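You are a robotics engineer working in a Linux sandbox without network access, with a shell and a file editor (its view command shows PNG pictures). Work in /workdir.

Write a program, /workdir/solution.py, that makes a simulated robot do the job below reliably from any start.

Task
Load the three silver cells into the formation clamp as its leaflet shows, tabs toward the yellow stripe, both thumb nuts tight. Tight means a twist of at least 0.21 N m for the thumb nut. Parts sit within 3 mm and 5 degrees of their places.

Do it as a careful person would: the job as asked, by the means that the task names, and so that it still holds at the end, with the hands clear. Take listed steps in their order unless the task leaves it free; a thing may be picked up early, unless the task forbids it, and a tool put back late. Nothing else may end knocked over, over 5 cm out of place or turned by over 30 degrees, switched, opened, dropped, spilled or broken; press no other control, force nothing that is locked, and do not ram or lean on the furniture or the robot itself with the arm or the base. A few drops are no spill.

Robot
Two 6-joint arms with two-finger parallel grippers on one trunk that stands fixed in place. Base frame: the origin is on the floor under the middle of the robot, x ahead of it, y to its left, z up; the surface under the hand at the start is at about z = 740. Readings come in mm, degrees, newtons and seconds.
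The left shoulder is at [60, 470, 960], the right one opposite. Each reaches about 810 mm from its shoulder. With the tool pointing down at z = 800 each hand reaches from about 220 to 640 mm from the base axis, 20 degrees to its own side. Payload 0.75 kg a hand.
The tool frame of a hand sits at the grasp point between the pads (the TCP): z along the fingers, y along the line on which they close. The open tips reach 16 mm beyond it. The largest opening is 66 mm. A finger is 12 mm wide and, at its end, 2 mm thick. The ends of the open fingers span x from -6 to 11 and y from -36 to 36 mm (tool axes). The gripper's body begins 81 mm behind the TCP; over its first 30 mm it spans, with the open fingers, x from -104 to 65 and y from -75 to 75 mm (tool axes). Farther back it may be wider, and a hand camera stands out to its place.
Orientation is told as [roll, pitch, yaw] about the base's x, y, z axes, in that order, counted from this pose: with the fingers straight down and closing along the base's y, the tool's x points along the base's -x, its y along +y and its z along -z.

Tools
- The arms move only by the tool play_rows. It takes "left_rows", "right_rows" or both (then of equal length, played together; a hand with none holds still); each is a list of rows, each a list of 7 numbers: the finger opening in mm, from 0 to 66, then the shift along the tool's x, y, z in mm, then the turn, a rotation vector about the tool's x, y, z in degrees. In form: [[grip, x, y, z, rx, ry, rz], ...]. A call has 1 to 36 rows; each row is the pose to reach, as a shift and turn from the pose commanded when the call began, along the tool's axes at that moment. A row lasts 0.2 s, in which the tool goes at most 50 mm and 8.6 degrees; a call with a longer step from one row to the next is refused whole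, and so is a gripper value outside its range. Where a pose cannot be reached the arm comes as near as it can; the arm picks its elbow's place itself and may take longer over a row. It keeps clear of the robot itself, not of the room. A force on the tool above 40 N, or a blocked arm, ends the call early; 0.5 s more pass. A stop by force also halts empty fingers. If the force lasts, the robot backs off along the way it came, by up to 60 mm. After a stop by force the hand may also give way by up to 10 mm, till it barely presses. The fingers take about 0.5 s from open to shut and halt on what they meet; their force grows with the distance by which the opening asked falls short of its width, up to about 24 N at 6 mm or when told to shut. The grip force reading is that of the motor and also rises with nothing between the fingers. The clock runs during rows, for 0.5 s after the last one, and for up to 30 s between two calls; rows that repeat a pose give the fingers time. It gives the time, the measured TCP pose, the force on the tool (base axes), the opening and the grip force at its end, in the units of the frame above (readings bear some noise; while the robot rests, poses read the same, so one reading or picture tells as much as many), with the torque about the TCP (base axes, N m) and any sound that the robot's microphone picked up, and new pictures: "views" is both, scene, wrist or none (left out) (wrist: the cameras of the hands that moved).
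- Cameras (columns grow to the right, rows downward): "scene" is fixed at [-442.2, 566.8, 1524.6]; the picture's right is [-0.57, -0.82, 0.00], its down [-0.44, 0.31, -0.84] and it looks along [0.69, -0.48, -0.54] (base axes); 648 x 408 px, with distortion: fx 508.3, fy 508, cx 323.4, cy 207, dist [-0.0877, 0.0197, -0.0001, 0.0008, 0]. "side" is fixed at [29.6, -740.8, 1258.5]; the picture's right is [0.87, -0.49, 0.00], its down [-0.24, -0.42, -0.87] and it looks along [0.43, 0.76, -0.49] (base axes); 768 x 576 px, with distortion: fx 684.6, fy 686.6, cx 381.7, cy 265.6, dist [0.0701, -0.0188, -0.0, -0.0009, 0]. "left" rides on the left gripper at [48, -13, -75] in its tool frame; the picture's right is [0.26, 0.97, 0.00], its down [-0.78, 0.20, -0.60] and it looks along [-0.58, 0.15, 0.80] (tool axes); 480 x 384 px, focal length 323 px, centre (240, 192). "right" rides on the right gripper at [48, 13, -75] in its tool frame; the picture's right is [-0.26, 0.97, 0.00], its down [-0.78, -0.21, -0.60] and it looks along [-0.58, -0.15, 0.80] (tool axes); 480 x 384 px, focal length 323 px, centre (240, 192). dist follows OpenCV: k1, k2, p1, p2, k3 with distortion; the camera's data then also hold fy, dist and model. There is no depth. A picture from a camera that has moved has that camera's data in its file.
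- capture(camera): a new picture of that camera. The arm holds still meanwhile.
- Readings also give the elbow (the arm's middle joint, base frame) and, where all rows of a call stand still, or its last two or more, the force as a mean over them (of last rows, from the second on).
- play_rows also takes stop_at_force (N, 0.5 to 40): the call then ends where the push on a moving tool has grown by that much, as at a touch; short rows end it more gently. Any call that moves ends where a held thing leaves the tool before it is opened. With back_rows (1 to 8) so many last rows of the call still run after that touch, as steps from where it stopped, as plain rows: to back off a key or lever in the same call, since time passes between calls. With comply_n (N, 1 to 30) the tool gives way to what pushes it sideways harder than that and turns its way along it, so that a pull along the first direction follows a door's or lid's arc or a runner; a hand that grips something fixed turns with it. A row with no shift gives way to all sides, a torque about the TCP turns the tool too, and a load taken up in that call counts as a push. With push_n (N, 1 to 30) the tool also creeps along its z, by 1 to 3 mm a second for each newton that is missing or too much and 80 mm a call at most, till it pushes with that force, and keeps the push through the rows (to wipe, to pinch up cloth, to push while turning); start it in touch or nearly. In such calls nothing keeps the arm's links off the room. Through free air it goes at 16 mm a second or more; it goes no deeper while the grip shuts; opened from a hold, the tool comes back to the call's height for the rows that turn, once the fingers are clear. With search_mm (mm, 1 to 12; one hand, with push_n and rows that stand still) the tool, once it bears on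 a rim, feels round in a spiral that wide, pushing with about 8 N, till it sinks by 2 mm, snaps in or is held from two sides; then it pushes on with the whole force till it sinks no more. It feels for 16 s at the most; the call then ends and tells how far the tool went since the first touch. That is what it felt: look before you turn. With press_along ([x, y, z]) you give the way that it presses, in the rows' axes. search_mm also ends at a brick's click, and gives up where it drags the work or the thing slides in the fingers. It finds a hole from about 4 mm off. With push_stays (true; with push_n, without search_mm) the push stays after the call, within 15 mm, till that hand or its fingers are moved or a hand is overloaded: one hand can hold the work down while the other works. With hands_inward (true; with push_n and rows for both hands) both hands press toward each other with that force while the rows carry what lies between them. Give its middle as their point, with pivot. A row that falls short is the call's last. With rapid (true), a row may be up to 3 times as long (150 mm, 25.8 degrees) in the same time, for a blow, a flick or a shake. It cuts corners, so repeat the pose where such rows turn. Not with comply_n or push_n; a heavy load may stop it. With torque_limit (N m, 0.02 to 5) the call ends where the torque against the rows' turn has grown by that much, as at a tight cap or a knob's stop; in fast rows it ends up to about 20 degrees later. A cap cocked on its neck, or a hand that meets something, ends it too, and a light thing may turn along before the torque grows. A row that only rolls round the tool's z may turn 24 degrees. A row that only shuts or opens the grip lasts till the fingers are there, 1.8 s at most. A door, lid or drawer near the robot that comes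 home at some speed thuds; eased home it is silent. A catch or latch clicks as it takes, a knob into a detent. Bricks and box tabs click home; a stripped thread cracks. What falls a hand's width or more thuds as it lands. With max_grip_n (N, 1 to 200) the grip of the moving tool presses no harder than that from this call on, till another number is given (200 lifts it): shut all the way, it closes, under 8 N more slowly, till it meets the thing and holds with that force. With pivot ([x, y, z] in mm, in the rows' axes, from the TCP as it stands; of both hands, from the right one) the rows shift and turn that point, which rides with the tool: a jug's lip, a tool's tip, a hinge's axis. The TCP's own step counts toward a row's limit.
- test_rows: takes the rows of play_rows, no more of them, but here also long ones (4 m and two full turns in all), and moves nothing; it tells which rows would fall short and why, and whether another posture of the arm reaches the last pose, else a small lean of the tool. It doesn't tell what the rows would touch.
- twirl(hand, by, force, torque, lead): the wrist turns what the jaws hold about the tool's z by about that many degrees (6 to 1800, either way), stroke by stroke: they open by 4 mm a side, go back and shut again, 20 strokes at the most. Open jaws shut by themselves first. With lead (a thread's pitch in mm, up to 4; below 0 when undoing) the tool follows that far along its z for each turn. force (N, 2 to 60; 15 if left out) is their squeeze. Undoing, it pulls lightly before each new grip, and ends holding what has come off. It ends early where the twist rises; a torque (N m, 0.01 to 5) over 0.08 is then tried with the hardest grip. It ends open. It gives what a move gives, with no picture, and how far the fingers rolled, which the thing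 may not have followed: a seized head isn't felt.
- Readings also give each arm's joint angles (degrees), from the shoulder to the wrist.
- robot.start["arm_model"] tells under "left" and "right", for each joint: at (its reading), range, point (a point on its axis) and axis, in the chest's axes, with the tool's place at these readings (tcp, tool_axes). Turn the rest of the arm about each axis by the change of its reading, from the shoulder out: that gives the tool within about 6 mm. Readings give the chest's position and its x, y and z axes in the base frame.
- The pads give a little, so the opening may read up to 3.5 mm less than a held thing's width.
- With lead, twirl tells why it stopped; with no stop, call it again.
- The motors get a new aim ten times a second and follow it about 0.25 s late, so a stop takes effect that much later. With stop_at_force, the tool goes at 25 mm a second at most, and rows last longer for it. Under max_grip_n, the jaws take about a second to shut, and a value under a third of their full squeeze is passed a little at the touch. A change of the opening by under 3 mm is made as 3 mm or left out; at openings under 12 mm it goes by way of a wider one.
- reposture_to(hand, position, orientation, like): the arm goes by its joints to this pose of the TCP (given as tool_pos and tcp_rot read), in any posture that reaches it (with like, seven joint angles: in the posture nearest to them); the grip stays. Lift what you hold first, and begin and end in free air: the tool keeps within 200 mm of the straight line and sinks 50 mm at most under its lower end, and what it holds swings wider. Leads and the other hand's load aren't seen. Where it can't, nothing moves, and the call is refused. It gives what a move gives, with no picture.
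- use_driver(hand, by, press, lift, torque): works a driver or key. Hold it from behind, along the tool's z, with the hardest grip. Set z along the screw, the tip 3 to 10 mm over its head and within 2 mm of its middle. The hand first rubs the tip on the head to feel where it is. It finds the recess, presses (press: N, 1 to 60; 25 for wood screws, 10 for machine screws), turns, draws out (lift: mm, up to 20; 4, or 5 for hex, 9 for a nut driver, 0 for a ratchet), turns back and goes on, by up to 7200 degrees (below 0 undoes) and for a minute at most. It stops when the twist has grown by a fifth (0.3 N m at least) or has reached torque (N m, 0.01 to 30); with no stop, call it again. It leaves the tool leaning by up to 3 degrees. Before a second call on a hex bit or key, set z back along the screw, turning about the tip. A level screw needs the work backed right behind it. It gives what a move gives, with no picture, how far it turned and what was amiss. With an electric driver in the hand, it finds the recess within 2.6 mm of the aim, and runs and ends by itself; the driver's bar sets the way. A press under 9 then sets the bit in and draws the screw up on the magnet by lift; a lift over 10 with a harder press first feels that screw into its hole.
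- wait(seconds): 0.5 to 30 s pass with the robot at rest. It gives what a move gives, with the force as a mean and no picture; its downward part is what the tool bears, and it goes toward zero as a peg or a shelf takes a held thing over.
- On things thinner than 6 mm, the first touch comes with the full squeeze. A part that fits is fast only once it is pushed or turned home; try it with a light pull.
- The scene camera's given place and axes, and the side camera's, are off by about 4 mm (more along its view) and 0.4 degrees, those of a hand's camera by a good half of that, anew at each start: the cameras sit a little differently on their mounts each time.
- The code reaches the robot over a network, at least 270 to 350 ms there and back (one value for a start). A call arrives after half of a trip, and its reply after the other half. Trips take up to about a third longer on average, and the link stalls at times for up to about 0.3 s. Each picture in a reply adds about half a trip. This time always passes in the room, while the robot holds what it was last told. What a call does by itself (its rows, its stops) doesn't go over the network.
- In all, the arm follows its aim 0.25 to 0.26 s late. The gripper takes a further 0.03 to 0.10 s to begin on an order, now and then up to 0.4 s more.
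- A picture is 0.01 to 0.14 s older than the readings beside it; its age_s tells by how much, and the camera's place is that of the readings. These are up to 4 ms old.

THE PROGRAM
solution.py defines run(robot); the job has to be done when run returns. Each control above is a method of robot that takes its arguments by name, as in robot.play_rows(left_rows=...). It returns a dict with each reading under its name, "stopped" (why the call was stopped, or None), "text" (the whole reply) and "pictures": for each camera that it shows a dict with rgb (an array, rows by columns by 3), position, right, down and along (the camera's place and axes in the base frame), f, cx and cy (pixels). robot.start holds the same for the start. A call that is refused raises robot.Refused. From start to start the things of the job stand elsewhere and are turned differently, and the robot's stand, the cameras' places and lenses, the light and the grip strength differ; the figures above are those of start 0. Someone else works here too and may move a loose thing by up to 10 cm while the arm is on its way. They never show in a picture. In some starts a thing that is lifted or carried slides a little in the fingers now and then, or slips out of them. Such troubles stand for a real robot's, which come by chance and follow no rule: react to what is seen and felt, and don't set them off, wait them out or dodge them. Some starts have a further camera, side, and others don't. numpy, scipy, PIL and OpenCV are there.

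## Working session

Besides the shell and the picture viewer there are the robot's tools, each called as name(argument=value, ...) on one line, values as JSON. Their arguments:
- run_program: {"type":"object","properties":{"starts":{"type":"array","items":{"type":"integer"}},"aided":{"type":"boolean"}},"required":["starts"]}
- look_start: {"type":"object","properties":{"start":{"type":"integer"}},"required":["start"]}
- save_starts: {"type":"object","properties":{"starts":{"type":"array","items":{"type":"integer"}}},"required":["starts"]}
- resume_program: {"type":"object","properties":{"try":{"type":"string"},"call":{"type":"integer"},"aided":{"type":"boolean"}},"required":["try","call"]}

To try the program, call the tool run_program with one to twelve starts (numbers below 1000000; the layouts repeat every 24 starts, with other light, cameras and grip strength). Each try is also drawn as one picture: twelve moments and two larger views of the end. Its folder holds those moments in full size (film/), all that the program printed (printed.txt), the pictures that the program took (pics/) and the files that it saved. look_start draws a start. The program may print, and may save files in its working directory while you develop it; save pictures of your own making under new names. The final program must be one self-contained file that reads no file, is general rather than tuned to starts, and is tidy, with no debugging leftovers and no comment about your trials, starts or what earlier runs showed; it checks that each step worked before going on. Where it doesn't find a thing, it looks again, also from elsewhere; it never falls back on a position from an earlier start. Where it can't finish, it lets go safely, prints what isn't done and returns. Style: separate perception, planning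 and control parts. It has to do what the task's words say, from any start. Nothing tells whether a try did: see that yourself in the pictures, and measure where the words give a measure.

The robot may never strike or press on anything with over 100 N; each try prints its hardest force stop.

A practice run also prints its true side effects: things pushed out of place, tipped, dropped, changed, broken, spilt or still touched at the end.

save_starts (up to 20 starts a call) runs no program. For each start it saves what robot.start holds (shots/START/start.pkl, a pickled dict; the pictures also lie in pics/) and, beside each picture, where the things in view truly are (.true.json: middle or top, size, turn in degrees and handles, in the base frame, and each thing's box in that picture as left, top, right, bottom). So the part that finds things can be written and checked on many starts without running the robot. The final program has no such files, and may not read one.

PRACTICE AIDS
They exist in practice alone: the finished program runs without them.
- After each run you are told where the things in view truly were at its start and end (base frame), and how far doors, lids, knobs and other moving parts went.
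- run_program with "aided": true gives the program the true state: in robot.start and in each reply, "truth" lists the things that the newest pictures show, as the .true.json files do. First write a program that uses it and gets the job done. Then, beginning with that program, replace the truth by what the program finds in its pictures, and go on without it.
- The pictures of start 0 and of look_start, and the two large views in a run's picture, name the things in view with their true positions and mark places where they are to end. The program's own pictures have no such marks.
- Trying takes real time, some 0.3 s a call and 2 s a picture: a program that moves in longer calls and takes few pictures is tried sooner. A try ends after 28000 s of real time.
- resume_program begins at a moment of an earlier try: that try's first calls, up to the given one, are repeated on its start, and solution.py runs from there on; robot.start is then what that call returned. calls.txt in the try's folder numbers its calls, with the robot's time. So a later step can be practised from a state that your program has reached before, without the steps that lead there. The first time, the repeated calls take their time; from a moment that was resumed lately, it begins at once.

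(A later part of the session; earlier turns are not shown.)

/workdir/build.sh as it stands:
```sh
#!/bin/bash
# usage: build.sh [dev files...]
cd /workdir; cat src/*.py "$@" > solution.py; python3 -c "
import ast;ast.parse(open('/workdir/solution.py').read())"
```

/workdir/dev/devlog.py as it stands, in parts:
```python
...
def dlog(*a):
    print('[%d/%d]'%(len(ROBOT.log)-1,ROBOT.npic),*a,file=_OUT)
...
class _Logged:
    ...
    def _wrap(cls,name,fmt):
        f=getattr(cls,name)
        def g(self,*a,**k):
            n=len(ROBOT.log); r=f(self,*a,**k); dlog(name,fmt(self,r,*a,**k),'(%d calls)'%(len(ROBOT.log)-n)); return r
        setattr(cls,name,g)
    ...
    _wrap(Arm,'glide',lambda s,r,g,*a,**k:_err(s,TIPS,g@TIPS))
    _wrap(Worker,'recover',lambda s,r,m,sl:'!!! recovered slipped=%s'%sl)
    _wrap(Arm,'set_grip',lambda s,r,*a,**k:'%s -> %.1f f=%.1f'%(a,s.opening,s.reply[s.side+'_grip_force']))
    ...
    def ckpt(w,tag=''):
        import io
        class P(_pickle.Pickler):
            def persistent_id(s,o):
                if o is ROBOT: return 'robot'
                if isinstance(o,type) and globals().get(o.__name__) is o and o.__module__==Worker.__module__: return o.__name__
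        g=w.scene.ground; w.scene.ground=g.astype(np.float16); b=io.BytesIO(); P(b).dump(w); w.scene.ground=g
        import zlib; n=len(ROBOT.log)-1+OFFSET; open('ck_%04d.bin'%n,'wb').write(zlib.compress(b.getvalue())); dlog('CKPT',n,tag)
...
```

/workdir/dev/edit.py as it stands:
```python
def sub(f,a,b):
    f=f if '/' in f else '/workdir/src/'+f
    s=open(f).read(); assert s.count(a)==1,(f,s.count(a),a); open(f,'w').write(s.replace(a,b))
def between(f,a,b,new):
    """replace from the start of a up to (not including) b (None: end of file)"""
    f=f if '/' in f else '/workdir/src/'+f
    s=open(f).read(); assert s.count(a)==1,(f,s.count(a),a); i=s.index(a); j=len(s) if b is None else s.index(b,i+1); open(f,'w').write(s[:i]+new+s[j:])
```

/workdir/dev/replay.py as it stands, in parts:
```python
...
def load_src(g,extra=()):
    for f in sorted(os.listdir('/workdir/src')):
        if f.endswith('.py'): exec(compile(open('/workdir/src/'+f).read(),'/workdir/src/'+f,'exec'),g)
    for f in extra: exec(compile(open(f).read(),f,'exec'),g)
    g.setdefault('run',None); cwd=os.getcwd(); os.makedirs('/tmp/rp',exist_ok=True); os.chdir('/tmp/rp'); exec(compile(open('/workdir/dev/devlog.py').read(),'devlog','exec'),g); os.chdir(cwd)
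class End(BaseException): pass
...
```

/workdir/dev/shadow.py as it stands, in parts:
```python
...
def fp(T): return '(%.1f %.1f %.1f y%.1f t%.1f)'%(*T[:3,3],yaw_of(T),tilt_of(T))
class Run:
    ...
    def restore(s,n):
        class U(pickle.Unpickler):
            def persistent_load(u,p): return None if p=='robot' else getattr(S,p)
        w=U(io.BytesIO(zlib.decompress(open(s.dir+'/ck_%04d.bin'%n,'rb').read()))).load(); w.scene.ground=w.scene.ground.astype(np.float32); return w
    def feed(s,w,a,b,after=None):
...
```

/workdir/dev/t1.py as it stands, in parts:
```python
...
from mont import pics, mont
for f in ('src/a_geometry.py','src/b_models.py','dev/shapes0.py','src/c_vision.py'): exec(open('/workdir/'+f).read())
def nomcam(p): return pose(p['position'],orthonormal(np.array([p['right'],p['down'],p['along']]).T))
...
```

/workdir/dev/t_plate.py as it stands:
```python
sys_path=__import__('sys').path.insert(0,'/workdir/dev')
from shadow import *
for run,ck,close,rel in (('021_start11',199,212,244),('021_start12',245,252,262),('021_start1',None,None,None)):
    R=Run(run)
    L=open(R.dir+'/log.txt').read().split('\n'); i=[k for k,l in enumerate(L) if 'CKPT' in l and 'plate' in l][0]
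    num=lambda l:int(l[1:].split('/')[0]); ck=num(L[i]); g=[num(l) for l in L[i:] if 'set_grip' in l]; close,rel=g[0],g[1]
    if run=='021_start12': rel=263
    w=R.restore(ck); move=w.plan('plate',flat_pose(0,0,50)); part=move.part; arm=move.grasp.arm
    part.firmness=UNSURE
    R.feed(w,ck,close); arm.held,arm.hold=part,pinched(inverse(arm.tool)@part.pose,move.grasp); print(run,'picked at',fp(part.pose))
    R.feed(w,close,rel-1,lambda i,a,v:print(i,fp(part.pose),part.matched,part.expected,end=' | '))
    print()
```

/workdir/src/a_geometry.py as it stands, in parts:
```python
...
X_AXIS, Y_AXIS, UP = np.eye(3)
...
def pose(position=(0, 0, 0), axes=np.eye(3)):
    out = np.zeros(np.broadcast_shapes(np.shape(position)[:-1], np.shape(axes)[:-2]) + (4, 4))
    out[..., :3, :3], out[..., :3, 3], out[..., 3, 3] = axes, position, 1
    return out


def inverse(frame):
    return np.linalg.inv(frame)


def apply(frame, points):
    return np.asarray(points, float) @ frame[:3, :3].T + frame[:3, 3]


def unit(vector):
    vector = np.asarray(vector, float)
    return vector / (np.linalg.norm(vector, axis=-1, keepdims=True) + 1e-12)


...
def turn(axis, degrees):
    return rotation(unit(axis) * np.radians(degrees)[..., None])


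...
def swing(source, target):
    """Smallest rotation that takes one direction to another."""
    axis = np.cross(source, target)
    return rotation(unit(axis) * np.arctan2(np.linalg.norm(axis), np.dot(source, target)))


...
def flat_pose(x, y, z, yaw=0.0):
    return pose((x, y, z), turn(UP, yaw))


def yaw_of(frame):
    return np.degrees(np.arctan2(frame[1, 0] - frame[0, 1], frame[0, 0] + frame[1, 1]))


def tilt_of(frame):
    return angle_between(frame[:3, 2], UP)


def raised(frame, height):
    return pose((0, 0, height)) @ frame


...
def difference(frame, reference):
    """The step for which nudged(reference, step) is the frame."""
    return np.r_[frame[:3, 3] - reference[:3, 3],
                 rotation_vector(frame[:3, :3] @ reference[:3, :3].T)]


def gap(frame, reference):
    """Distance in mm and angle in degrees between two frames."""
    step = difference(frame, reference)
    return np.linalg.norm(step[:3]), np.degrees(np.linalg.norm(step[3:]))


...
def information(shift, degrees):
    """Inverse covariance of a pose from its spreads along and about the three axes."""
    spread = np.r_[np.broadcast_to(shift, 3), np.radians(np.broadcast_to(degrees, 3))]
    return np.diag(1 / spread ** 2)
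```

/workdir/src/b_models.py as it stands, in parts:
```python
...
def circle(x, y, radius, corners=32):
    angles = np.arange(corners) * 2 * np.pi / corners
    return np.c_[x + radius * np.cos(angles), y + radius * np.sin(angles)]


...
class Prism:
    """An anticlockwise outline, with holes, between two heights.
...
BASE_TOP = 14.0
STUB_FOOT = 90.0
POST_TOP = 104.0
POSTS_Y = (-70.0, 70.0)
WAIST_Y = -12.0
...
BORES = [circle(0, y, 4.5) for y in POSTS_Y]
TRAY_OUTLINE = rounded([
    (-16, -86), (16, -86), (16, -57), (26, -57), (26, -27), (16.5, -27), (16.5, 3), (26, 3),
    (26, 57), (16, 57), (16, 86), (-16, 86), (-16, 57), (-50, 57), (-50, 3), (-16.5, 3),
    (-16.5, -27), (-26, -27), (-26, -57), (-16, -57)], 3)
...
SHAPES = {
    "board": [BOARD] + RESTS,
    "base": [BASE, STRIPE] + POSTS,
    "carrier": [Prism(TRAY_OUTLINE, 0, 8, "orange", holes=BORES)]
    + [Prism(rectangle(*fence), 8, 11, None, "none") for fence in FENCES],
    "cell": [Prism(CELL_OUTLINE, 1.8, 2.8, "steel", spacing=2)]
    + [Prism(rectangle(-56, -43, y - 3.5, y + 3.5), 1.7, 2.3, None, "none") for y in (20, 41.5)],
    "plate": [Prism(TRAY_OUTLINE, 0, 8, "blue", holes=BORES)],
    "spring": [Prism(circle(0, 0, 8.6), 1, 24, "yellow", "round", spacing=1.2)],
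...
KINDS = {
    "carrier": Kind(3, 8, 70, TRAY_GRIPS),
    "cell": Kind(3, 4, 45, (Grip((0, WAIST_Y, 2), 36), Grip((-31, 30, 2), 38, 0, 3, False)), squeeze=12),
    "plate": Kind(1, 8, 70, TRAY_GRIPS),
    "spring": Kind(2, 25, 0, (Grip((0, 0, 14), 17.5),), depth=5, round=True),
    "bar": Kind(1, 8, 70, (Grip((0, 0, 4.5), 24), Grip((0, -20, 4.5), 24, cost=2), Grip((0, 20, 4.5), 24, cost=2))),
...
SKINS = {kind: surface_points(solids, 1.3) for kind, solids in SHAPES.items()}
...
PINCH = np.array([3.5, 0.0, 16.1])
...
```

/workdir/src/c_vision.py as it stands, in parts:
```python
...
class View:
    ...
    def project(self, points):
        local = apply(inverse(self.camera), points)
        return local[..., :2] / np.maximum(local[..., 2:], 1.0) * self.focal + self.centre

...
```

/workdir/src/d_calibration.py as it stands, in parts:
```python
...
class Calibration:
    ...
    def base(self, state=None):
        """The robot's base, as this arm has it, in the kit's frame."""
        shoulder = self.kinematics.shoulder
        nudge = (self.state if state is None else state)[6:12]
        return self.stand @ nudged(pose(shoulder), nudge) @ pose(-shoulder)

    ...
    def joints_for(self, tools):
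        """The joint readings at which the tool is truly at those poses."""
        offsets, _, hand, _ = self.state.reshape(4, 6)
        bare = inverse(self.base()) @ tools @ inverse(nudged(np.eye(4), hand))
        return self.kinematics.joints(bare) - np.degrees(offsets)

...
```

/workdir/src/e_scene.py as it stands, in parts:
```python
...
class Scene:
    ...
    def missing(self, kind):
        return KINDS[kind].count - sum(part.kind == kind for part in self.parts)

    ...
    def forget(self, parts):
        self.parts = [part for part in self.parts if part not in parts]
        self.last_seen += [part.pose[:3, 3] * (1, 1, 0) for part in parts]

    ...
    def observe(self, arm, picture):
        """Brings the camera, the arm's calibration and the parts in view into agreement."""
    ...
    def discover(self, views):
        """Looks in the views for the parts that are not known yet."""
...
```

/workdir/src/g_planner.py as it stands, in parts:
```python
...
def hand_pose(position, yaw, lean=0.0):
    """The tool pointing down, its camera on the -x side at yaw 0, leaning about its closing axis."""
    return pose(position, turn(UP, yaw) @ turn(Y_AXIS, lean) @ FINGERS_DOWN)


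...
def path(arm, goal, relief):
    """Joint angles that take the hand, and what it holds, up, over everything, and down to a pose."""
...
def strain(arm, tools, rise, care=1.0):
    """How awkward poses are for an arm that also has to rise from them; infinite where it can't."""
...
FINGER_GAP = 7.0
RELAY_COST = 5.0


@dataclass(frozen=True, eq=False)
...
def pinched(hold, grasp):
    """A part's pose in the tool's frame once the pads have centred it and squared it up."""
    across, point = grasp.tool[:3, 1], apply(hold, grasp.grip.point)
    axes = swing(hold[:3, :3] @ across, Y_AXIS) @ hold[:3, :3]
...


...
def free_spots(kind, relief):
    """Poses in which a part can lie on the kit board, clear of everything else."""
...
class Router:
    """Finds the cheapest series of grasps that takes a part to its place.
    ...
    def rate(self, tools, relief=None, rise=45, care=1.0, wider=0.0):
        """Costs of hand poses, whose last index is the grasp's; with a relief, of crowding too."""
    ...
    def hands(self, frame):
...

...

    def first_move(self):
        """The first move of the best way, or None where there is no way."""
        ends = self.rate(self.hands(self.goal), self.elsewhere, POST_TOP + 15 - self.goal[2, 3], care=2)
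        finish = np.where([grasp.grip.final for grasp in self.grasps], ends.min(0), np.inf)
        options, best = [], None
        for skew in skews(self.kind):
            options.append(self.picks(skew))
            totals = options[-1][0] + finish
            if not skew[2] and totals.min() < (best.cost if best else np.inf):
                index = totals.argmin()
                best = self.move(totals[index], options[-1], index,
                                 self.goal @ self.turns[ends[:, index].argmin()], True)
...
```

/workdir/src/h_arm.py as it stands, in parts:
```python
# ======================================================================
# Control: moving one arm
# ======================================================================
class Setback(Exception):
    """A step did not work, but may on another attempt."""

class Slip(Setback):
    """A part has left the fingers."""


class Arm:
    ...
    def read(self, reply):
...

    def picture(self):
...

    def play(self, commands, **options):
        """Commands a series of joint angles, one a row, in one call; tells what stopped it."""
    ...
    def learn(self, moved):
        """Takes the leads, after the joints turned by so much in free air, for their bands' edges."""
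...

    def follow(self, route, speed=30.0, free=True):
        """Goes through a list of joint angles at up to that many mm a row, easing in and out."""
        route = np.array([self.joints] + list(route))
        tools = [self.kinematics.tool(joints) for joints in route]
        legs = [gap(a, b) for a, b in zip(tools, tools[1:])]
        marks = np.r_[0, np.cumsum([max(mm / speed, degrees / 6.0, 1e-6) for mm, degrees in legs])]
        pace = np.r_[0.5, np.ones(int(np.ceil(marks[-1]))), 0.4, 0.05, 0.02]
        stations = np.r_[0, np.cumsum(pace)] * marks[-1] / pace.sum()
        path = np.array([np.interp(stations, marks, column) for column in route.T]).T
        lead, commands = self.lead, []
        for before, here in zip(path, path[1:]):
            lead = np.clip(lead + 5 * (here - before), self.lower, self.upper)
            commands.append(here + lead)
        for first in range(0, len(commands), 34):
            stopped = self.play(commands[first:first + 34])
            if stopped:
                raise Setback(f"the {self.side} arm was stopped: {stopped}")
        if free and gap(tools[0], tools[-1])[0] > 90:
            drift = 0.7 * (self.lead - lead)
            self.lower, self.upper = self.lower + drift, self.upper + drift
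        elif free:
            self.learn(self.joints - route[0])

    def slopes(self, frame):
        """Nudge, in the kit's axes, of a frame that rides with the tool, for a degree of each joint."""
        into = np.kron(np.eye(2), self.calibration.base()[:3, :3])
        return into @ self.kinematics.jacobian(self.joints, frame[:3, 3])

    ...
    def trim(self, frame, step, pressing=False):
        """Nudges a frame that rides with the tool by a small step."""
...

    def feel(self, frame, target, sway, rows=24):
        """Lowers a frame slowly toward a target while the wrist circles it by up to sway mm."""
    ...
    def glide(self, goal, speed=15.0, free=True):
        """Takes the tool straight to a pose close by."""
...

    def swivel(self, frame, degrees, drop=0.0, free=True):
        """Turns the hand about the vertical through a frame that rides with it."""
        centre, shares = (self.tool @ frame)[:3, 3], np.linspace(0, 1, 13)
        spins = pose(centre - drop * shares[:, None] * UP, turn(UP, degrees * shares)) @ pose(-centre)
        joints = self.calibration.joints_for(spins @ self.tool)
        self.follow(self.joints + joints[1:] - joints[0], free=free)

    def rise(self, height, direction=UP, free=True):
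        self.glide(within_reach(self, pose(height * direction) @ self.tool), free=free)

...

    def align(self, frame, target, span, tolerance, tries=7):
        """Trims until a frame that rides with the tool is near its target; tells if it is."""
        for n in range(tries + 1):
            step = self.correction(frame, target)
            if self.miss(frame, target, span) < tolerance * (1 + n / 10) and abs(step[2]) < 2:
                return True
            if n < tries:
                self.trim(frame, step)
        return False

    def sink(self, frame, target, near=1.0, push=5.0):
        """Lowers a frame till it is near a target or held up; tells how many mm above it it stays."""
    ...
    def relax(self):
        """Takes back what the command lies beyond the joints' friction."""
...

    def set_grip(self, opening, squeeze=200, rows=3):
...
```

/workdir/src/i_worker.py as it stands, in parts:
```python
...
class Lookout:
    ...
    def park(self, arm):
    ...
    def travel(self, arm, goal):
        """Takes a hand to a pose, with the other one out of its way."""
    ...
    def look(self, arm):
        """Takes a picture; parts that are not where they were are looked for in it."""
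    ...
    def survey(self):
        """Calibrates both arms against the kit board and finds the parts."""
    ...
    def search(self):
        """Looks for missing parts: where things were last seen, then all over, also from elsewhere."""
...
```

```bash
cd /workdir && cat > /tmp/t.py <<'EOF'
import sys; sys.path.insert(0,'/workdir/dev')
from shadow import *
mode=sys.argv[1]
P=SHAPES['plate'][0]
if mode=='far':
    def ve(eye,self=P):
        facing=((eye[:2]-self.rim)*self.normals).sum(1)>0; out=np.c_[self.normals,np.zeros(len(self.rim))]
        return np.array([np.c_[self.rim,np.full(len(self.rim),self.high)],np.cross(UP,out),out])[:,~facing]
    P.visible_edges=ve
if mode=='top': P.edges='top'
exec(open('/workdir/dev/t_plate.py').read())
EOF
python3 /tmp/t.py far; echo; python3 /tmp/t.py top
```

```text
021_start11 picked at (112.2 0.7 -0.1 y-0.0 t0.6)
214 (112.6 3.4 21.8 y-13.6 t1.4) 81 81 | 216 (-1.0 0.6 126.8 y0.1 t0.3) 81 81 | 218 (0.1 -1.7 106.4 y-0.5 t1.8) 80 80 | 220 (3.7 -0.7 103.7 y-1.3 t0.9) 80 80 | 222 (4.0 -0.3 118.4 y-1.5 t0.6) 80 80 | 224 (0.9 -1.6 109.7 y-0.4 t2.7) 80 80 | 227 (-0.9 0.1 95.3 y-0.0 t3.7) 80 80 | 229 (-0.7 -0.0 82.1 y-0.2 t3.3) 75 77 | 231 (-0.5 -0.3 55.7 y-0.1 t2.8) 71 76 | 233 (-0.0 0.6 51.9 y0.2 t2.4) 76 76 | 236 (-0.0 0.8 51.9 y0.1 t2.9) 76 77 | 239 (0.1 0.9 51.8 y0.2 t2.9) 75 77 | 242 (0.2 0.9 52.0 y0.1 t3.1) 76 77 | 
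021_start12 picked at (153.0 -23.6 0.1 y2.6 t0.2)
254 (149.5 -29.0 15.3 y2.7 t1.1) 52 52 | 256 (-0.5 -0.0 125.1 y-0.1 t1.2) 52 52 | 258 (-0.4 -0.1 108.1 y-0.1 t1.0) 52 52 | 260 (-1.0 -0.1 95.0 y0.2 t0.5) 46 46 | 262 (0.0 0.5 87.0 y0.0 t1.5) 62 62 | 
021_start1 picked at (112.1 -0.4 0.0 y-0.2 t0.8)
294 (116.6 0.6 21.9 y-16.0 t1.3) 70 76 | 296 (-1.9 0.4 126.3 y-0.4 t0.2) 72 73 | 298 (-4.2 -1.5 105.1 y1.2 t3.7) 74 74 | 301 (-1.6 -0.7 92.0 y-0.1 t3.0) 69 69 | 303 (-0.8 -0.6 86.8 y0.6 t2.2) 73 73 | 306 (-1.3 -0.7 76.2 y-0.0 t2.7) 71 71 | 308 (-0.8 -1.1 52.9 y0.3 t2.9) 65 68 | 310 (-0.6 -0.8 49.8 y0.6 t1.3) 66 69 | 313 (-0.5 -0.2 50.0 y0.7 t1.1) 60 60 | 316 (-0.4 -0.3 50.2 y0.6 t1.4) 58 58 | 319 (-0.6 -0.0 50.6 y0.6 t1.9) 59 60 | 

021_start11 picked at (112.2 0.8 -0.0 y0.0 t0.6)
214 (112.7 3.7 21.9 y-13.6 t1.0) 107 108 | 216 (-0.9 0.9 127.0 y0.1 t0.3) 108 108 | 218 (0.2 -1.4 106.6 y-0.5 t2.0) 107 108 | 220 (3.8 -0.4 104.1 y-1.3 t0.9) 107 107 | 222 (4.1 -0.0 118.8 y-1.5 t0.4) 106 108 | 224 (1.0 -1.4 110.0 y-0.5 t2.8) 104 107 | 227 (-0.8 0.5 95.6 y-0.0 t3.9) 104 107 | 229 (-0.6 0.5 82.5 y-0.2 t3.5) 93 96 | 231 (-0.4 0.1 56.1 y-0.1 t3.1) 90 94 | 233 (0.1 0.9 52.3 y0.2 t2.4) 93 95 | 236 (0.1 1.2 52.4 y0.1 t2.9) 95 96 | 239 (0.2 1.2 52.3 y0.1 t2.8) 93 96 | 242 (0.3 1.2 52.5 y0.1 t2.9) 95 95 | 
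021_start12 picked at (153.0 -23.7 0.2 y2.6 t0.2)
254 (149.6 -29.1 16.0 y2.6 t1.2) 79 86 | 256 (-0.4 -0.1 126.0 y0.0 t0.6) 82 86 | 258 (-0.3 -0.2 109.1 y-0.1 t0.1) 83 86 | 260 (-0.8 -0.2 96.0 y0.3 t0.8) 71 71 | 262 (0.1 0.4 87.8 y0.0 t2.1) 67 67 | 
021_start1 picked at (112.1 -0.3 0.1 y-0.2 t0.8)
294 (116.8 0.7 21.8 y-16.2 t0.8) 93 100 | 296 (-1.8 0.6 126.4 y-0.5 t0.6) 100 101 | 298 (-4.1 -1.2 105.4 y1.2 t3.8) 100 101 | 301 (-1.5 -0.3 92.4 y-0.0 t2.7) 87 87 | 303 (-0.7 -0.2 87.5 y0.5 t1.7) 90 92 | 306 (-1.1 -0.4 76.8 y-0.0 t2.3) 89 91 | 308 (-0.6 -0.7 53.4 y0.3 t2.7) 84 87 | 310 (-0.4 -0.2 50.7 y0.6 t0.9) 86 87 | 313 (-0.3 0.1 50.8 y0.6 t0.6) 87 89 | 316 (-0.1 0.0 51.0 y0.5 t0.5) 90 90 | 319 (-0.4 0.2 51.3 y0.5 t1.1) 90 90 | 
```

```bash
cd /workdir && python3 - <<'EOF'
import sys; sys.path.insert(0,'/workdir/dev')
from edit import *
sub('b_models.py','Prism(TRAY_OUTLINE, 0, 8, "blue", holes=BORES)','Prism(TRAY_OUTLINE, 0, 8, "blue", "top", holes=BORES)')
EOF
./build.sh; ls runs/023_start12/pics | head -5; cat > dev/t_nut.py <<'EOF'
import sys; sys.path.insert(0,'/workdir/dev')
from shadow import *
R=Run('023_start12'); R0=Run('022_start12'); w=R0.restore(377); arm=w.arms[0]; nut=arm.held; arm.held=None; w.scene.parts.remove(nut)
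views=[]
R.feed(w,0,160,lambda i,a,v:views.append((i,v,apply(w.scene.base.pose,(0,-70,0)),list(w.scene.things))))
pickle.dump([(i,v,p) for i,v,p,_ in views],open('/tmp/nutviews.pkl','wb'))
print([fp(t.pose) for t in w.scene.things if t.placed or t.kind=='base'])
ims=[]
for n in (0,10,21):
    i,v,p,_=views[n]; z=99.3-0.4167*n; c=v.project(p*(1,1,0)+(0,0,z+9)); k=4
    im=cv2.resize(v.rgb[:,:,::-1].astype(np.uint8),None,fx=k,fy=k,interpolation=cv2.INTER_CUBIC)
    for r,h in ((15,14),(15,5),(4,14)):
        for q in v.project(np.insert(circle(p[0],p[1],r,48),2,z+h,1)): cv2.circle(im,(int((q[0]+.5)*k),int((q[1]+.5)*k)),1,(0,0,255),-1)
    x,y=int(c[0]*k),int(c[1]*k); ims.append(cv2.copyMakeBorder(im,300,300,300,300,0)[y+20:y+600,x+40:x+560])
cv2.imwrite('pics/m.png',np.hstack(ims))
EOF
python3 dev/t_nut.py
```

```text
429_right.json
429_right.png
434_right.json
434_right.png
441_right.json
['(0.4 1.6 -0.4 y-0.3 t0.3)', '(0.6 0.8 14.2 y-0.6 t0.5)', '(0.6 1.9 26.3 y-0.2 t0.3)', '(-0.1 1.5 38.6 y-0.4 t0.2)', '(1.5 2.2 34.3 y-0.0 t1.3)', '(1.3 0.1 21.7 y-0.6 t1.1)', '(0.4 2.3 47.0 y-0.1 t0.2)', '(0.1 0.2 51.3 y-0.5 t0.1)', '(0.4 -0.4 83.8 y-0.2 t0.3)', '(-0.0 73.5 58.7 y119.7 t0.3)', '(0.4 -68.5 59.2 y-0.3 t0.7)']
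```

View /workdir/pics/m.png

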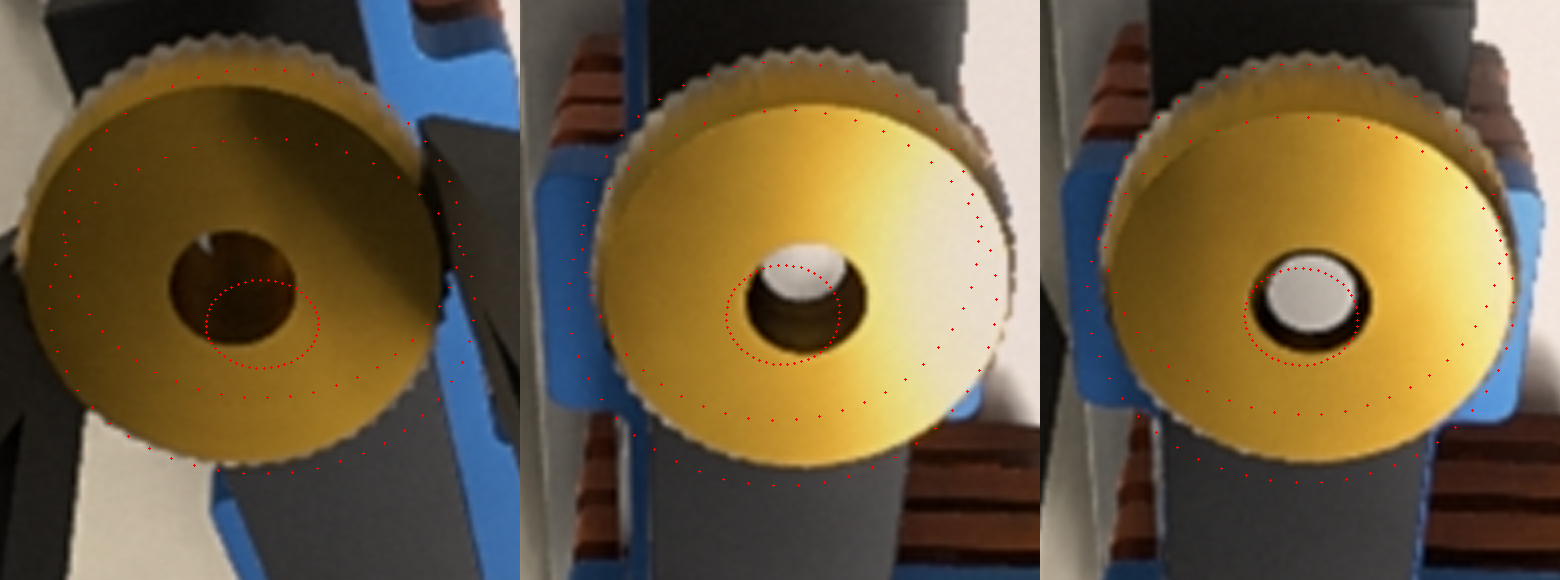

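```bash
cd /workdir && grep -B5 -A7 "SETBACK" runs/021_start1/log.txt | sed -E 's/corr.*\|//; s/bas\([^)]*\)//' | grep -v TEXT | cut -c1-170; cat runs/021_start1/calls.txt | sed -n 30,50p | tr '\n' ';'
```

```text
[32/13] glide [1.2, -0.8, 0.9] [-0.2, -0.1, -0.2] (1 calls)
[33/13] sink [0.6, -0.6, -0.3] [-0.2, -0.2, -0.2] z=0.1 F=[2.9, -0.4, 6.9] (1 calls)
[34/13] set_grip (0, 200) -> 32.3 f=22.4 (1 calls)
[35/13] STOPPED play_rows stopped in row 6 (left hand): the held thing left the tool; the commanded pose is now the measured one
[35/13] !!! SETBACK something slipped out of the left hand
[36/13] set_grip (np.float64(47.0),) -> 47.4 f=0.1 (1 calls)
[37/13] glide [-1.5, 1.4, -2.4] [0.4, 0.4, 0.1] (1 calls)
[38/14] look l (-161 282 70)  
[38/14] discover 0.5s carrier(-157.5 271.6 -0.3 y-150.5 t0.2) 125/129
[38/14] recover !!! recovered slipped=True (3 calls)
[38/14] plan === carrier left grip(0, -12.0, 4.5) lean 0 skew 0 cost 6.8 final False (-157.5 271.6 -0.3 y-150.5 t0.2) -> (-151.0 153.0 0.0 y-60.0 t0.0) (0 calls)
[40/15] look l (-163 281 43)  
--
[46/16] glide [-1.1, -0.2, -1.5] [0.1, 0.2, -0.3] (1 calls)
[47/17]   held 74/84 change [-0.0, 0.2, -0.1] [-0.3, -0.2, 0.0] open 32.3
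[47/17] look l (-164 282 26)  car(-158.0 271.0 25.4 y-151.0 t0.6)
[48/17] STOPPED play_rows stopped in row 15 (left hand): the held thing left the tool; the commanded pose is now the measured one
[48/17] !!! SETBACK something slipped out of the left hand
[49/17] set_grip (np.float64(47.0),) -> 47.4 f=0.1 (1 calls)
[50/17] glide [-2.4, 2.2, -5.2] [0.5, 0.5, -0.1] (1 calls)
[51/18] look l (-166 174 60)  
[51/18] discover 0.5s carrier(-154.6 195.5 -0.3 y-90.8 t0.2) 92/100
[51/18] recover !!! recovered slipped=True (3 calls)
[51/18] plan === carrier left grip(0, -12.0, 4.5) lean 0 skew 0 cost 6.8 final False (-154.6 195.5 -0.3 y-90.8 t0.2) -> (-137.0 153.0 0.0 y-60.0 t0.0) (0 calls)
[53/19] look l (-166 196 46)  
30 88.5 s capture;31 90.4 s play_rows;32 92.5 s play_rows;33 94.1 s play_rows;34 95.9 s play_rows;35 98.3 s play_rows;36 99.9 s play_rows;37 102.1 s play_rows;38 102.4 s capture;39 113.0 s play_rows;40 113.3 s capture;41 115.7 s play_rows;42 116.0 s capture;43 118.4 s play_rows;44 120.0 s play_rows;45 121.9 s play_rows;46 124.0 s play_rows;47 124.3 s capture;48 128.8 s play_rows;49 130.5 s play_rows;50 132.7 s play_rows;
```

```bash
cd /workdir && cat > /tmp/e.py <<'EOF'
import sys; sys.path.insert(0,'/workdir/dev')
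from edit import *
between('h_arm.py','    def follow(self','    def slopes(','''    def follow(self, route, speed=30.0, free=True, **options):
        """Goes through a list of joint angles at up to that many mm a row, easing in and out."""
        route = np.array([self.joints] + list(route))
        tools = [self.kinematics.tool(joints) for joints in route]
        legs = [gap(a, b) for a, b in zip(tools, tools[1:])]
        marks = np.r_[0, np.cumsum([max(mm, 5 * degrees, 1e-4) / speed for mm, degrees in legs])]
        pace = np.r_[0.5, np.ones(int(np.ceil(marks[-1]))), 0.4, 0.05, 0.02]
        stations = np.r_[0, np.cumsum(pace)] * marks[-1] / pace.sum()
        path = np.array([np.interp(stations, marks, column) for column in route.T]).T
        lead, commands = self.lead, []
        for before, here in zip(path, path[1:]):
            lead = np.clip(lead + 5 * (here - before), self.lower, self.upper)
            commands.append(here + lead)
        for first in range(0, len(commands), 34):
            stopped = self.play(commands[first:first + 34], **options)
            if stopped:
                raise Halt(f"the {self.side} arm was stopped: {stopped}")
        if free and gap(tools[0], tools[-1])[0] > 90:
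            drift = 0.7 * (self.lead - lead)
            self.lower, self.upper = self.lower + drift, self.upper + drift
        elif free:
            self.learn(self.joints - route[0])

''')
between('h_arm.py','    def swivel(self','    def rise(','''    def circling(self, centre, degrees, drop):
        """Joint angles that turn the hand about the vertical through a point."""
        shares = np.linspace(0, 1, 13)
        spins = pose(centre - drop * shares[:, None] * UP, turn(UP, degrees * shares)) @ pose(-centre)
        joints = self.calibration.joints_for(spins @ self.tool)
        return self.joints + joints[1:] - joints[0]

    def screw(self, centre, degrees, torque, speed=30.0):
        """Turns what the hand grips clockwise; tells how far, and if the twist rose by that torque."""
        before = self.tool
        try:
            self.follow(self.circling(centre, -degrees, PITCH * degrees / 360), speed, False, torque_limit=torque)
            resisted = False
        except Halt as halt:
            if "torque" not in str(halt) and "twist" not in str(halt):
                raise
            resisted = True
        return -yaw_of(self.tool @ inverse(before)), resisted

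''')
sub('h_arm.py','''class Slip(''','''class Halt(Setback):
    """A move ended before its last row."""


class Slip(''')
sub('b_models.py','POSTS_Y = (','THREAD_START = 100.0\nPITCH = 1.25\nPOSTS_Y = (')
# planner
sub('g_planner.py','''RELAY_COST = 5.0
''','''RELAY_COST = 5.0
FIRST_STROKE = 60
''')
sub('g_planner.py','''        finish = np.where([grasp''','''        if self.kind == "nut":
            ends = np.max([np.roll(ends, n, 0) for n in range(FIRST_STROKE // 15 + 1)], 0)
        finish = np.where([grasp''')
sub('g_planner.py','''    def first_move(self):''','''    def spot_for(self, grasp):
        """The free spot at which a grasp can best set the part down, or None."""
        index = np.flatnonzero((self.sides == self.arms.index(grasp.arm))
                               & (self.tools == grasp.tool).all((1, 2)))[0]
        places = free_spots(self.kind, self.elsewhere)[:300]
        costs = np.array([self.rate(self.hands(place))[:, index] for place in places])
        for spot in costs.min(1).argsort()[:20]:
            costs = self.rate(self.hands(places[spot]), self.elsewhere)[:, index]
            if costs.min() < np.inf:
                return places[spot] @ self.turns[costs.argmin()]
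        return None

    def first_move(self):''')
sub('g_planner.py','''# ======================================================================
# Planning: grasps,''','''def stroke_for(arms, point):
    """The arm, its first pose and the arc for the easiest clockwise strokes about a point."""
    options = []
    for arm, lean in product(arms, range(-28, 29, 2)):
        tools = np.array([hand_pose(point, yaw, lean) @ pose(-PINCH) for yaw in range(0, -360, -15)])
        costs = strain(arm, tools, 20)
        for arc in (45, 60, 90, 120, 150):
            worst = np.max([np.roll(costs, -n) for n in range(arc // 15 + 1)], 0)
            options.append((worst.min() + 200 / arc + abs(lean) * arc / 900, arm, tools[worst.argmin()], arc))
    cost, *stroke = min(options, key=lambda option: option[0])
    return stroke if cost < np.inf else None


# ======================================================================
# Planning: grasps,''')
EOF
python3 /tmp/e.py; cat > src/j_skills.py <<'EOF'
# ======================================================================
# Control: handling the parts
# ======================================================================

UNSURE = information((3, 3, 0.6), (0.8, 0.8, 3))
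UNSURE_TIPPED = information((3, 3, 2), (7, 7, 7))
ON_POSTS = information((1, 1, 3), (2.5, 2.5, 0.7))
IN_POCKET = information((2, 2, 1), (2, 2, 2))
ON_THREAD = information((1, 1, 1), (0.3, 0.3, 1))
TIPS = pose(PINCH)


def bore_height(part):
    """The height of the lower mouth of a part's higher bore."""
    return part.pose[2, 3] + KINDS[part.kind].span * abs(part.pose[2, 1])


def on_posts(part, place):
    """Whether a part has its bores round the posts, the same way round as at its place."""
    offset = np.linalg.norm((part.pose - place)[:2, 3])
    return part.kind != "cell" and offset < 4 and bore_height(part) < POST_TOP - 1.7


class Handler(Lookout):
    """Picks parts up and puts them down."""

    def sight(self, arm, part):
        """Looks afresh at a part that is about to be picked."""
        part.firmness = UNSURE if tilt_of(part.pose) < 3 else UNSURE_TIPPED
        view = self.look(arm)
        if part in self.scene.parts and (part.agreement < 0.45 or part.matched < 12):
            self.scene.forget([part])
            self.scene.discover([view])
        if part not in self.scene.parts:
            raise Setback(f"the {part.kind} is not where it was")

    def close_on(self, arm, kind, width):
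        arm.relax()
        arm.set_grip(0, KINDS[kind].squeeze, rows=4)
        if not -5 < arm.opening - width < 3:
            raise Setback(f"the fingers closed to {arm.opening:.0f} mm on the {kind}")

    def take(self, move):
        """Closes the fingers on a part; tells the way in which to lift it."""
        arm, part, spec, grip = move.grasp.arm, move.part, KINDS[move.part.kind], move.grasp.grip
        part.pose = move.source
        closing = (part.pose @ move.approach)[:3, 1]
        upward = unit(UP - closing * closing[2])

        def hand(height):
            return pose(height * upward) @ part.pose @ move.approach

        arm.grip, hover = move.opening, spec.height - grip.point[2] + spec.depth + 7
        self.travel(arm, hand(45))
        self.sight(arm, part)
        arm.glide(hand(hover))
        self.sight(arm, part)
        arm.align(TIPS, hand(hover) @ TIPS, 30, 1.5)
        arm.glide(hand(4), 6)
        if arm.sink(TIPS, hand(0) @ TIPS) > 3:
            raise Setback(f"the fingers did not get down beside the {part.kind}")
        self.close_on(arm, part.kind, grip.width)
        arm.held, arm.hold = part, pinched(inverse(arm.tool) @ part.pose, move.grasp)
        return upward

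    def watch(self, arm):
        """Looks with a part in the hand, and checks that it is still there."""
        if arm.opening < min(grip.width for grip in KINDS[arm.held.kind].grips) - 8:
            raise Slip(f"the {arm.held.kind} slipped out of the fingers")
        self.look(arm)

    def release(self, move, height=30):
        """Lets go of a part that bears on something, and rises from it."""
        arm = move.grasp.arm
        arm.relax()
        arm.held = None
        arm.set_grip(move.grasp.grip.width + 2 * FINGER_GAP, rows=3)
        arm.rise(height)

    def put(self, move, spot):
        """Sets the part in the hand down on the kit board."""
        arm, part = move.grasp.arm, move.part
        tool = spot @ move.grasp.tool

        def hand(height):
            lowest = apply(tool @ arm.hold, SKINS[part.kind])[:, 2].min()
            return raised(tool, height - lowest)

        self.travel(arm, hand(20))
        self.watch(arm)
        arm.glide(hand(4), 8)
        arm.sink(TIPS, raised(tool, -2) @ TIPS)
        resting = pose(part.pose[:3, 3] * (1, 1, 0), swing(part.pose[:3, 2], UP) @ part.pose[:3, :3])
        self.release(move, 45)
        part.pose = resting
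        self.sight(arm, part)

    def enter(self, arm, over):
        """Gets the part in the hand onto the tips of the posts."""
        part = arm.held
        self.travel(arm, over(POST_TOP + 20) @ inverse(arm.hold))
        for _ in range(6):
            self.watch(arm)
            arm.glide(over(POST_TOP + 7) @ inverse(arm.hold))
            self.watch(arm)
            arm.align(arm.hold, over(POST_TOP + 5), KINDS[part.kind].span, 1.2)
            arm.feel(arm.hold, over(POST_TOP - (5 if part.kind == "nut" else 7)), 2.2)
            self.watch(arm)
            if on_posts(part, over(0)):
                return
            arm.rise(POST_TOP + 16 - part.pose[2, 3], free=False)
        raise Setback(f"the {part.kind} did not go onto the posts")

    def lower(self, arm, over, level):
        """Works the part in the hand down the posts in stages, easing it up where it catches."""
        part, catches = arm.held, 0
        while bore_height(part) > level + 2 and catches < 6:
            height = part.pose[2, 3]
            if height > STUB_FOOT:
                arm.align(arm.hold, over(height), KINDS[part.kind].span, 0.8, tries=2, pressing=True)
            goal = max(level - 3, STUB_FOOT - 8 if height > STUB_FOOT - 2 else height - 22)
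            arm.feel(arm.hold, over(goal), 0.8 + 0.2 * catches, 20)
            self.watch(arm)
            if bore_height(part) > max(level + 2, goal + 5.5):
                catches += 1
                arm.glide(over(bore_height(part) + 5) @ inverse(arm.hold), 8, free=False)
                self.watch(arm)

    def thread(self, move, over, level):
        """Lowers the part in the hand down the posts, and checks where it rests."""
        arm, part = move.grasp.arm, move.part
        self.lower(arm, over, level)
        let_go = part.pose
        self.release(move)
        for guess in (over(level), let_go):
            part.pose, part.firmness = guess, ON_POSTS
            self.scene.observe(arm, arm.picture())
            if part.agreement > 0.5:
                break
        if not on_posts(part, over(level)) or bore_height(part) > level + 3:
            raise Setback(f"the {part.kind} is not down on the stack")

    def seat(self, move, place):
        """Lowers the cell in the hand into its carrier's pocket, and checks where it rests."""
        arm, part, spec = move.grasp.arm, move.part, KINDS[move.part.kind]
        self.travel(arm, raised(place(), 35) @ inverse(arm.hold))
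        self.watch(arm)
        arm.glide(raised(place(), 10) @ inverse(arm.hold))
        for _ in range(2):
            self.watch(arm)
            arm.align(arm.hold, raised(place(), 7), spec.span, 1.2)
        arm.feel(arm.hold, raised(place(), -3), 2.0)
        self.watch(arm)
        self.release(move)
        part.firmness = IN_POCKET
        self.look(arm)
        step = difference(part.pose, place())
        if part.agreement < 0.4 or np.abs(step[:2]).max() > 2.2 or np.degrees(np.abs(step[3:]).max()) > 2.5:
            raise Setback("the cell does not lie in its pocket")

    def recover(self, move, setback):
        """Brings the hand, empty, clear of everything after a setback."""
        arm, part = move.grasp.arm, move.part
        if arm.held is not None and not isinstance(setback, Slip) and not on_posts(part, move.destination):
            spot = Router(self.arms, self.scene, part, move.destination).spot_for(move.grasp)
            return self.put(move, move.source if spot is None else spot)
        if arm.held is not None and isinstance(setback, Slip):
            self.scene.forget([part])
        arm.held = None
        arm.set_grip(move.opening)
        arm.rise(45)
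        self.scene.discover([self.look(arm)])


# ======================================================================
# Control: the thumb nuts
# ======================================================================

RUNNING_TORQUE = 0.13
TIGHT_TORQUE = 0.25
NUT_OPENING = 46.0
NUT_TIPS = 6.0


class Fitter(Handler):
    """Starts, runs down and tightens thumb nuts, stroke by stroke."""

    def post_of(self, nut):
        posts = apply(self.scene.base.pose, [(0, y, 0) for y in POSTS_Y]) * (1, 1, 0)
        return posts[np.linalg.norm(posts - nut.pose[:3, 3], axis=1).argmin()]

    def start_nut(self, move):
        """Turns the nut in the hand onto its thread."""
        arm, nut = move.grasp.arm, move.part
        arm.screw(nut.pose[:3, 3], FIRST_STROKE, TIGHT_TORQUE, 15)
        self.release(move)
        nut.pose, nut.firmness = pose(self.post_of(nut) + THREAD_START * UP), ON_THREAD
        self.look(arm)
        if nut.agreement < 0.3:
            raise Setback("the nut did not stay on its post")

    def grip_nut(self, arm, nut, height, tool):
        """Closes on a nut at about that height, with the hand turned as in a pose."""
        nut.pose, nut.firmness = pose(self.post_of(nut) + height * UP), ON_THREAD
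        self.look(arm)
        arm.align(TIPS, pose(nut.pose[:3, 3] + NUT_TIPS * UP, tool[:3, :3]), 0, 1.2)
        self.close_on(arm, "nut", 30)

    def stroke(self, arm, nut, height, tool, arc, torque, speed):
        """Grips a nut, turns it, lets go and swings back; tells how far it went, and if it resisted."""
        self.grip_nut(arm, nut, height, tool)
        turned, resisted = arm.screw(nut.pose[:3, 3], arc, torque, speed)
        arm.relax()
        arm.set_grip(NUT_OPENING)
        arm.follow(arm.circling(nut.pose[:3, 3], turned, 0))
        return turned, resisted

    def wind(self, nut, until=None):
        """Runs a nut down to a height, or else onto its seat and tight."""
        height = nut.pose[2, 3]
        found = stroke_for(self.arms, nut.pose[:3, 3] + NUT_TIPS * UP)
        if found is None:
            raise Setback("a nut is out of reach")
        arm, tool, arc = found
        arm.grip = NUT_OPENING
        self.travel(arm, raised(tool, 25))
        self.look(arm)
        arm.glide(tool)
        while height > (until or STUB_FOOT - 4):
            turned, resisted = self.stroke(arm, nut, max(height, STUB_FOOT), tool, arc, RUNNING_TORQUE, 30)
            height -= PITCH * turned / 360
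            if resisted and until is None:
                turned, resisted = self.stroke(arm, nut, max(height, STUB_FOOT), tool, 25, TIGHT_TORQUE, 8)
                height -= PITCH * turned / 360
                if resisted:
                    break
        else:
            if until is None:
                raise Setback("a nut did not get tight")
        nut.pose[2, 3] = max(height, STUB_FOOT)
        arm.rise(35)


# ======================================================================
# Control: the job
# ======================================================================

# The leaflet's steps: the part, and its y and height on the clamp's base.
STEPS = [("carrier", 0, 14.5), ("cell", 0, 22.5), ("carrier", 0, 26.5), ("cell", 0, 34.5), ("carrier", 0, 38.5),
         ("cell", 0, 46.5), ("plate", 0, 51), ("spring", 70, 59.5), ("spring", -70, 59.5), ("bar", 0, 84),
         ("nut", 70, THREAD_START), ("nut", -70, THREAD_START)]
BAR_TOP = 93.0


class Worker(Fitter):
    """Carries out the leaflet's steps."""

    def plan(self, kind, goal):
        """The best first move for a part of a kind; one that lies on the clamp comes first."""
        if self.scene.missing(kind):
            self.search()
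        parts = [part for part in self.scene.parts if part.kind == kind and not part.placed]
        astray = [part for part in parts if gap(part.pose, goal)[0] < 90 and part.pose[2, 3] > BASE_TOP - 3]
        moves = [Router(self.arms, self.scene, part, goal).first_move() for part in astray or parts]
        moves = [move for move in moves if move]
        if not moves:
            raise Setback(f"no {kind} was found within reach")
        return min(moves, key=lambda move: move.cost)

    def carry_out(self, move, place):
        arm, part = move.grasp.arm, move.part
        turned, level = inverse(place()) @ move.destination, place()[2, 3]

        def over(height):
            return raised(place(), height - level) @ turned

        threaded = move.final and on_posts(part, place()) and gap(move.source, move.destination)[1] < 30
        upward = self.take(move)
        if not threaded:
            arm.rise(28, upward)
        self.watch(arm)
        if not move.final:
            return self.put(move, move.destination)
        if part.kind == "cell":
            self.seat(move, place)
        else:
            if not threaded:
                self.enter(arm, over)
            self.start_nut(move) if part.kind == "nut" else self.thread(move, over, level)
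        part.placed = True

    def do_step(self, kind, y, z):
        carriers = [part for part in self.scene.parts if part.kind == "carrier" and part.placed]

        def place():
            under = max(carriers, key=lambda part: part.pose[2, 3]) if kind == "cell" else self.scene.base
            return flat_pose(*apply(under.pose, (0, y, 0))[:2], z, yaw_of(under.pose))

        for _ in range(12):
            move = self.plan(kind, place())
            try:
                self.carry_out(move, place)
            except Setback as setback:
                print(f"{setback}; trying again")
                self.recover(move, setback)
            if move.part.placed:
                return move.part
        raise Setback(f"the {kind} could not be put in place")

    def do_nuts(self):
        first = self.do_step(*STEPS[-2])
        self.wind(first, BAR_TOP)
        second = self.do_step(*STEPS[-1])
        self.wind(second)
        self.wind(first)


def run(robot):
    worker = Worker(robot)
    worker.survey()
    for step in STEPS[:-2]:
        worker.do_step(*step)
    worker.do_nuts()
    for arm in worker.arms:
        worker.park(arm)
EOF
python3 - <<'EOF'
import sys; sys.path.insert(0,'/workdir/dev')
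from edit import *
sub('h_arm.py','def align(self, frame, target, span, tolerance, tries=7):','def align(self, frame, target, span, tolerance, tries=7, pressing=False):')
sub('h_arm.py','''                self.trim(frame, step)
        return False''','''                self.trim(frame, step, pressing)
        return False''')
sub('/workdir/dev/devlog.py',"lambda s,r,m,sl:'!!! recovered slipped=%s'%sl)","""lambda s,r,*a:'!!! recovered')
    _wrap(Arm,'screw',lambda s,r,c,*a,**k:'%s -> %.0f %s tips %s M=%s open %.1f'%(a,*r,((s.tool@TIPS)[:3,3]-c).round(1).tolist(),s.reply[s.side+'_wrist_torque'],s.opening))
    _sf=stroke_for
    def stroke_for(*a):
        r=_sf(*a); dlog('stroke_for',r and (r[0].side,fp(r[1]),r[2])); return r
    _wd=Worker.wind
    def _wind(self,*a): ckpt(self,'wind'); return _wd(self,*a)
    Worker.wind=_wind""")
EOF
cat > dev/exp14.py <<'EOF'
def run(robot):
    w=restore('/workdir/runs/021_start12/ck_0360.bin')
    w.do_nuts()
    for a in w.arms: w.park(a)
EOF
./build.sh dev/exp14.py dev/devlog.py
```

```text
(no output)
```

resume_program(try="021_start12", call=360)

```text
start 12: the program crashed; ended at 1556 s after 292 calls; force stops 0; side effects: clamp nut0 on the floor; picture: runs/025_start12/film.png
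truly, at the start (base frame, mm): cell carrier middle [307.0, 135.0, 754.0], turned -90.0 degrees; bare pouch cell middle [296.0, -255.0, 758.0], turned -90.0 degrees; cell carrier middle [415.0, 135.0, 754.0], turned -90.0 degrees; bare pouch cell middle [404.0, -255.0, 758.0], turned -90.0 degrees; cell carrier middle [571.0, 157.0, 754.0], turned -84.0 degrees; bare pouch cell middle [512.0, -255.0, 758.0], turned -90.0 degrees; pressure plate middle [576.0, -104.0, 752.0], turned -88.0 degrees; die spring middle [231.0, -85.0, 752.0], turned -167.0 degrees; die spring middle [594.0, -313.0, 752.0], turned 149.0 degrees; bridge bar middle [290.0, -80.0, 752.0], turned -90.0 degrees; thumb nut middle [397.0, -386.0, 755.0], turned 31.0 degrees; thumb nut middle [496.0, -375.0, 755.0], turned 163.0 degrees; clamp base middle [421.0, -80.0, 800.0], turned -90.0 degrees; clamp kit board middle [415.0, -80.0, 748.0], turned -90.0 degrees; knurled nut middle [542.0, 400.0, 795.0], turned -90.0 degrees; stop bar middle [593.0, 400.0, 836.0], turned -90.0 degrees
truly, at the end (base frame, mm): cell carrier middle [424.0, -80.0, 769.0], turned -90.0 degrees; bare pouch cell middle [418.0, -78.0, 785.0], turned -90.0 degrees; cell carrier middle [424.0, -79.0, 781.0], turned -90.0 degrees; bare pouch cell middle [418.0, -80.0, 773.0], turned -90.0 degrees; cell carrier middle [424.0, -79.0, 793.0], turned -90.0 degrees; bare pouch cell middle [417.0, -79.0, 797.0], turned -90.0 degrees; pressure plate middle [424.0, -79.0, 804.0], turned -90.0 degrees; die spring middle [436.0, -10.0, 820.0], turned 103.0 degrees; die spring middle [436.0, -149.0, 820.0], turned -15.0 degrees; bridge bar middle [436.0, -79.0, 837.0], turned -90.0 degrees; thumb nut middle [288.0, -68.0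, 15.0], turned -82.0 degrees; thumb nut middle [446.0, 688.0, 755.0], turned 73.0 degrees; work t-shirt middle [434.0, -544.0, 786.0], its own corners (two of the hem, then the upper outer ends) [[392.0, -641.0, 742.0], [410.0, -610.0, 741.0], [473.0, -641.0, 770.0], [460.0, -639.0, 744.0]], the middle of its top edge [456.0, -485.0, 819.0], 12% lying open; clamp base middle [422.0, -79.0, 800.0], turned -90.0 degrees; clamp kit board middle [415.0, -80.0, 748.0], turned -90.0 degrees; knurled nut middle [542.0, 400.0, 795.0], turned -90.0 degrees
the nut did not stay on its post; trying again
the nut did not stay on its post; trying again
the nut did not stay on its post; trying again
cpu 40
Traceback (most recent call last):
  File "solution.py", line 2176, in run
    try: _run(r)
         ~~~~^^^
  File "solution.py", line 2072, in run
    w.do_nuts()
    ~~~~~~~~~^^
  File "solution.py", line 2055, in do_nuts
    first = self.do_step(*STEPS[-2])
  File "solution.py", line 2167, in _step
    def _step(self,*a): ckpt(self,a); return _ds(self,*a)
                                             ~~~^^^^^^^^^
  File "solution.py", line 2044, in do_step
    move = self.plan(kind, place())
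  File "solution.py", line 2124, in g
    n=len(ROBOT.log); r=f(self,*a,**k); dlog(name,fmt(self,r,*a,**k),'(%d calls)'%(len(ROBOT.log)-n)); return r
                        ~^^^^^^^^^^^^^
  File "solution.py", line 2011, in plan
    raise Setback(f"no {kind} was found within reach")
<run_path>.Setback: no nut was found within reach
```

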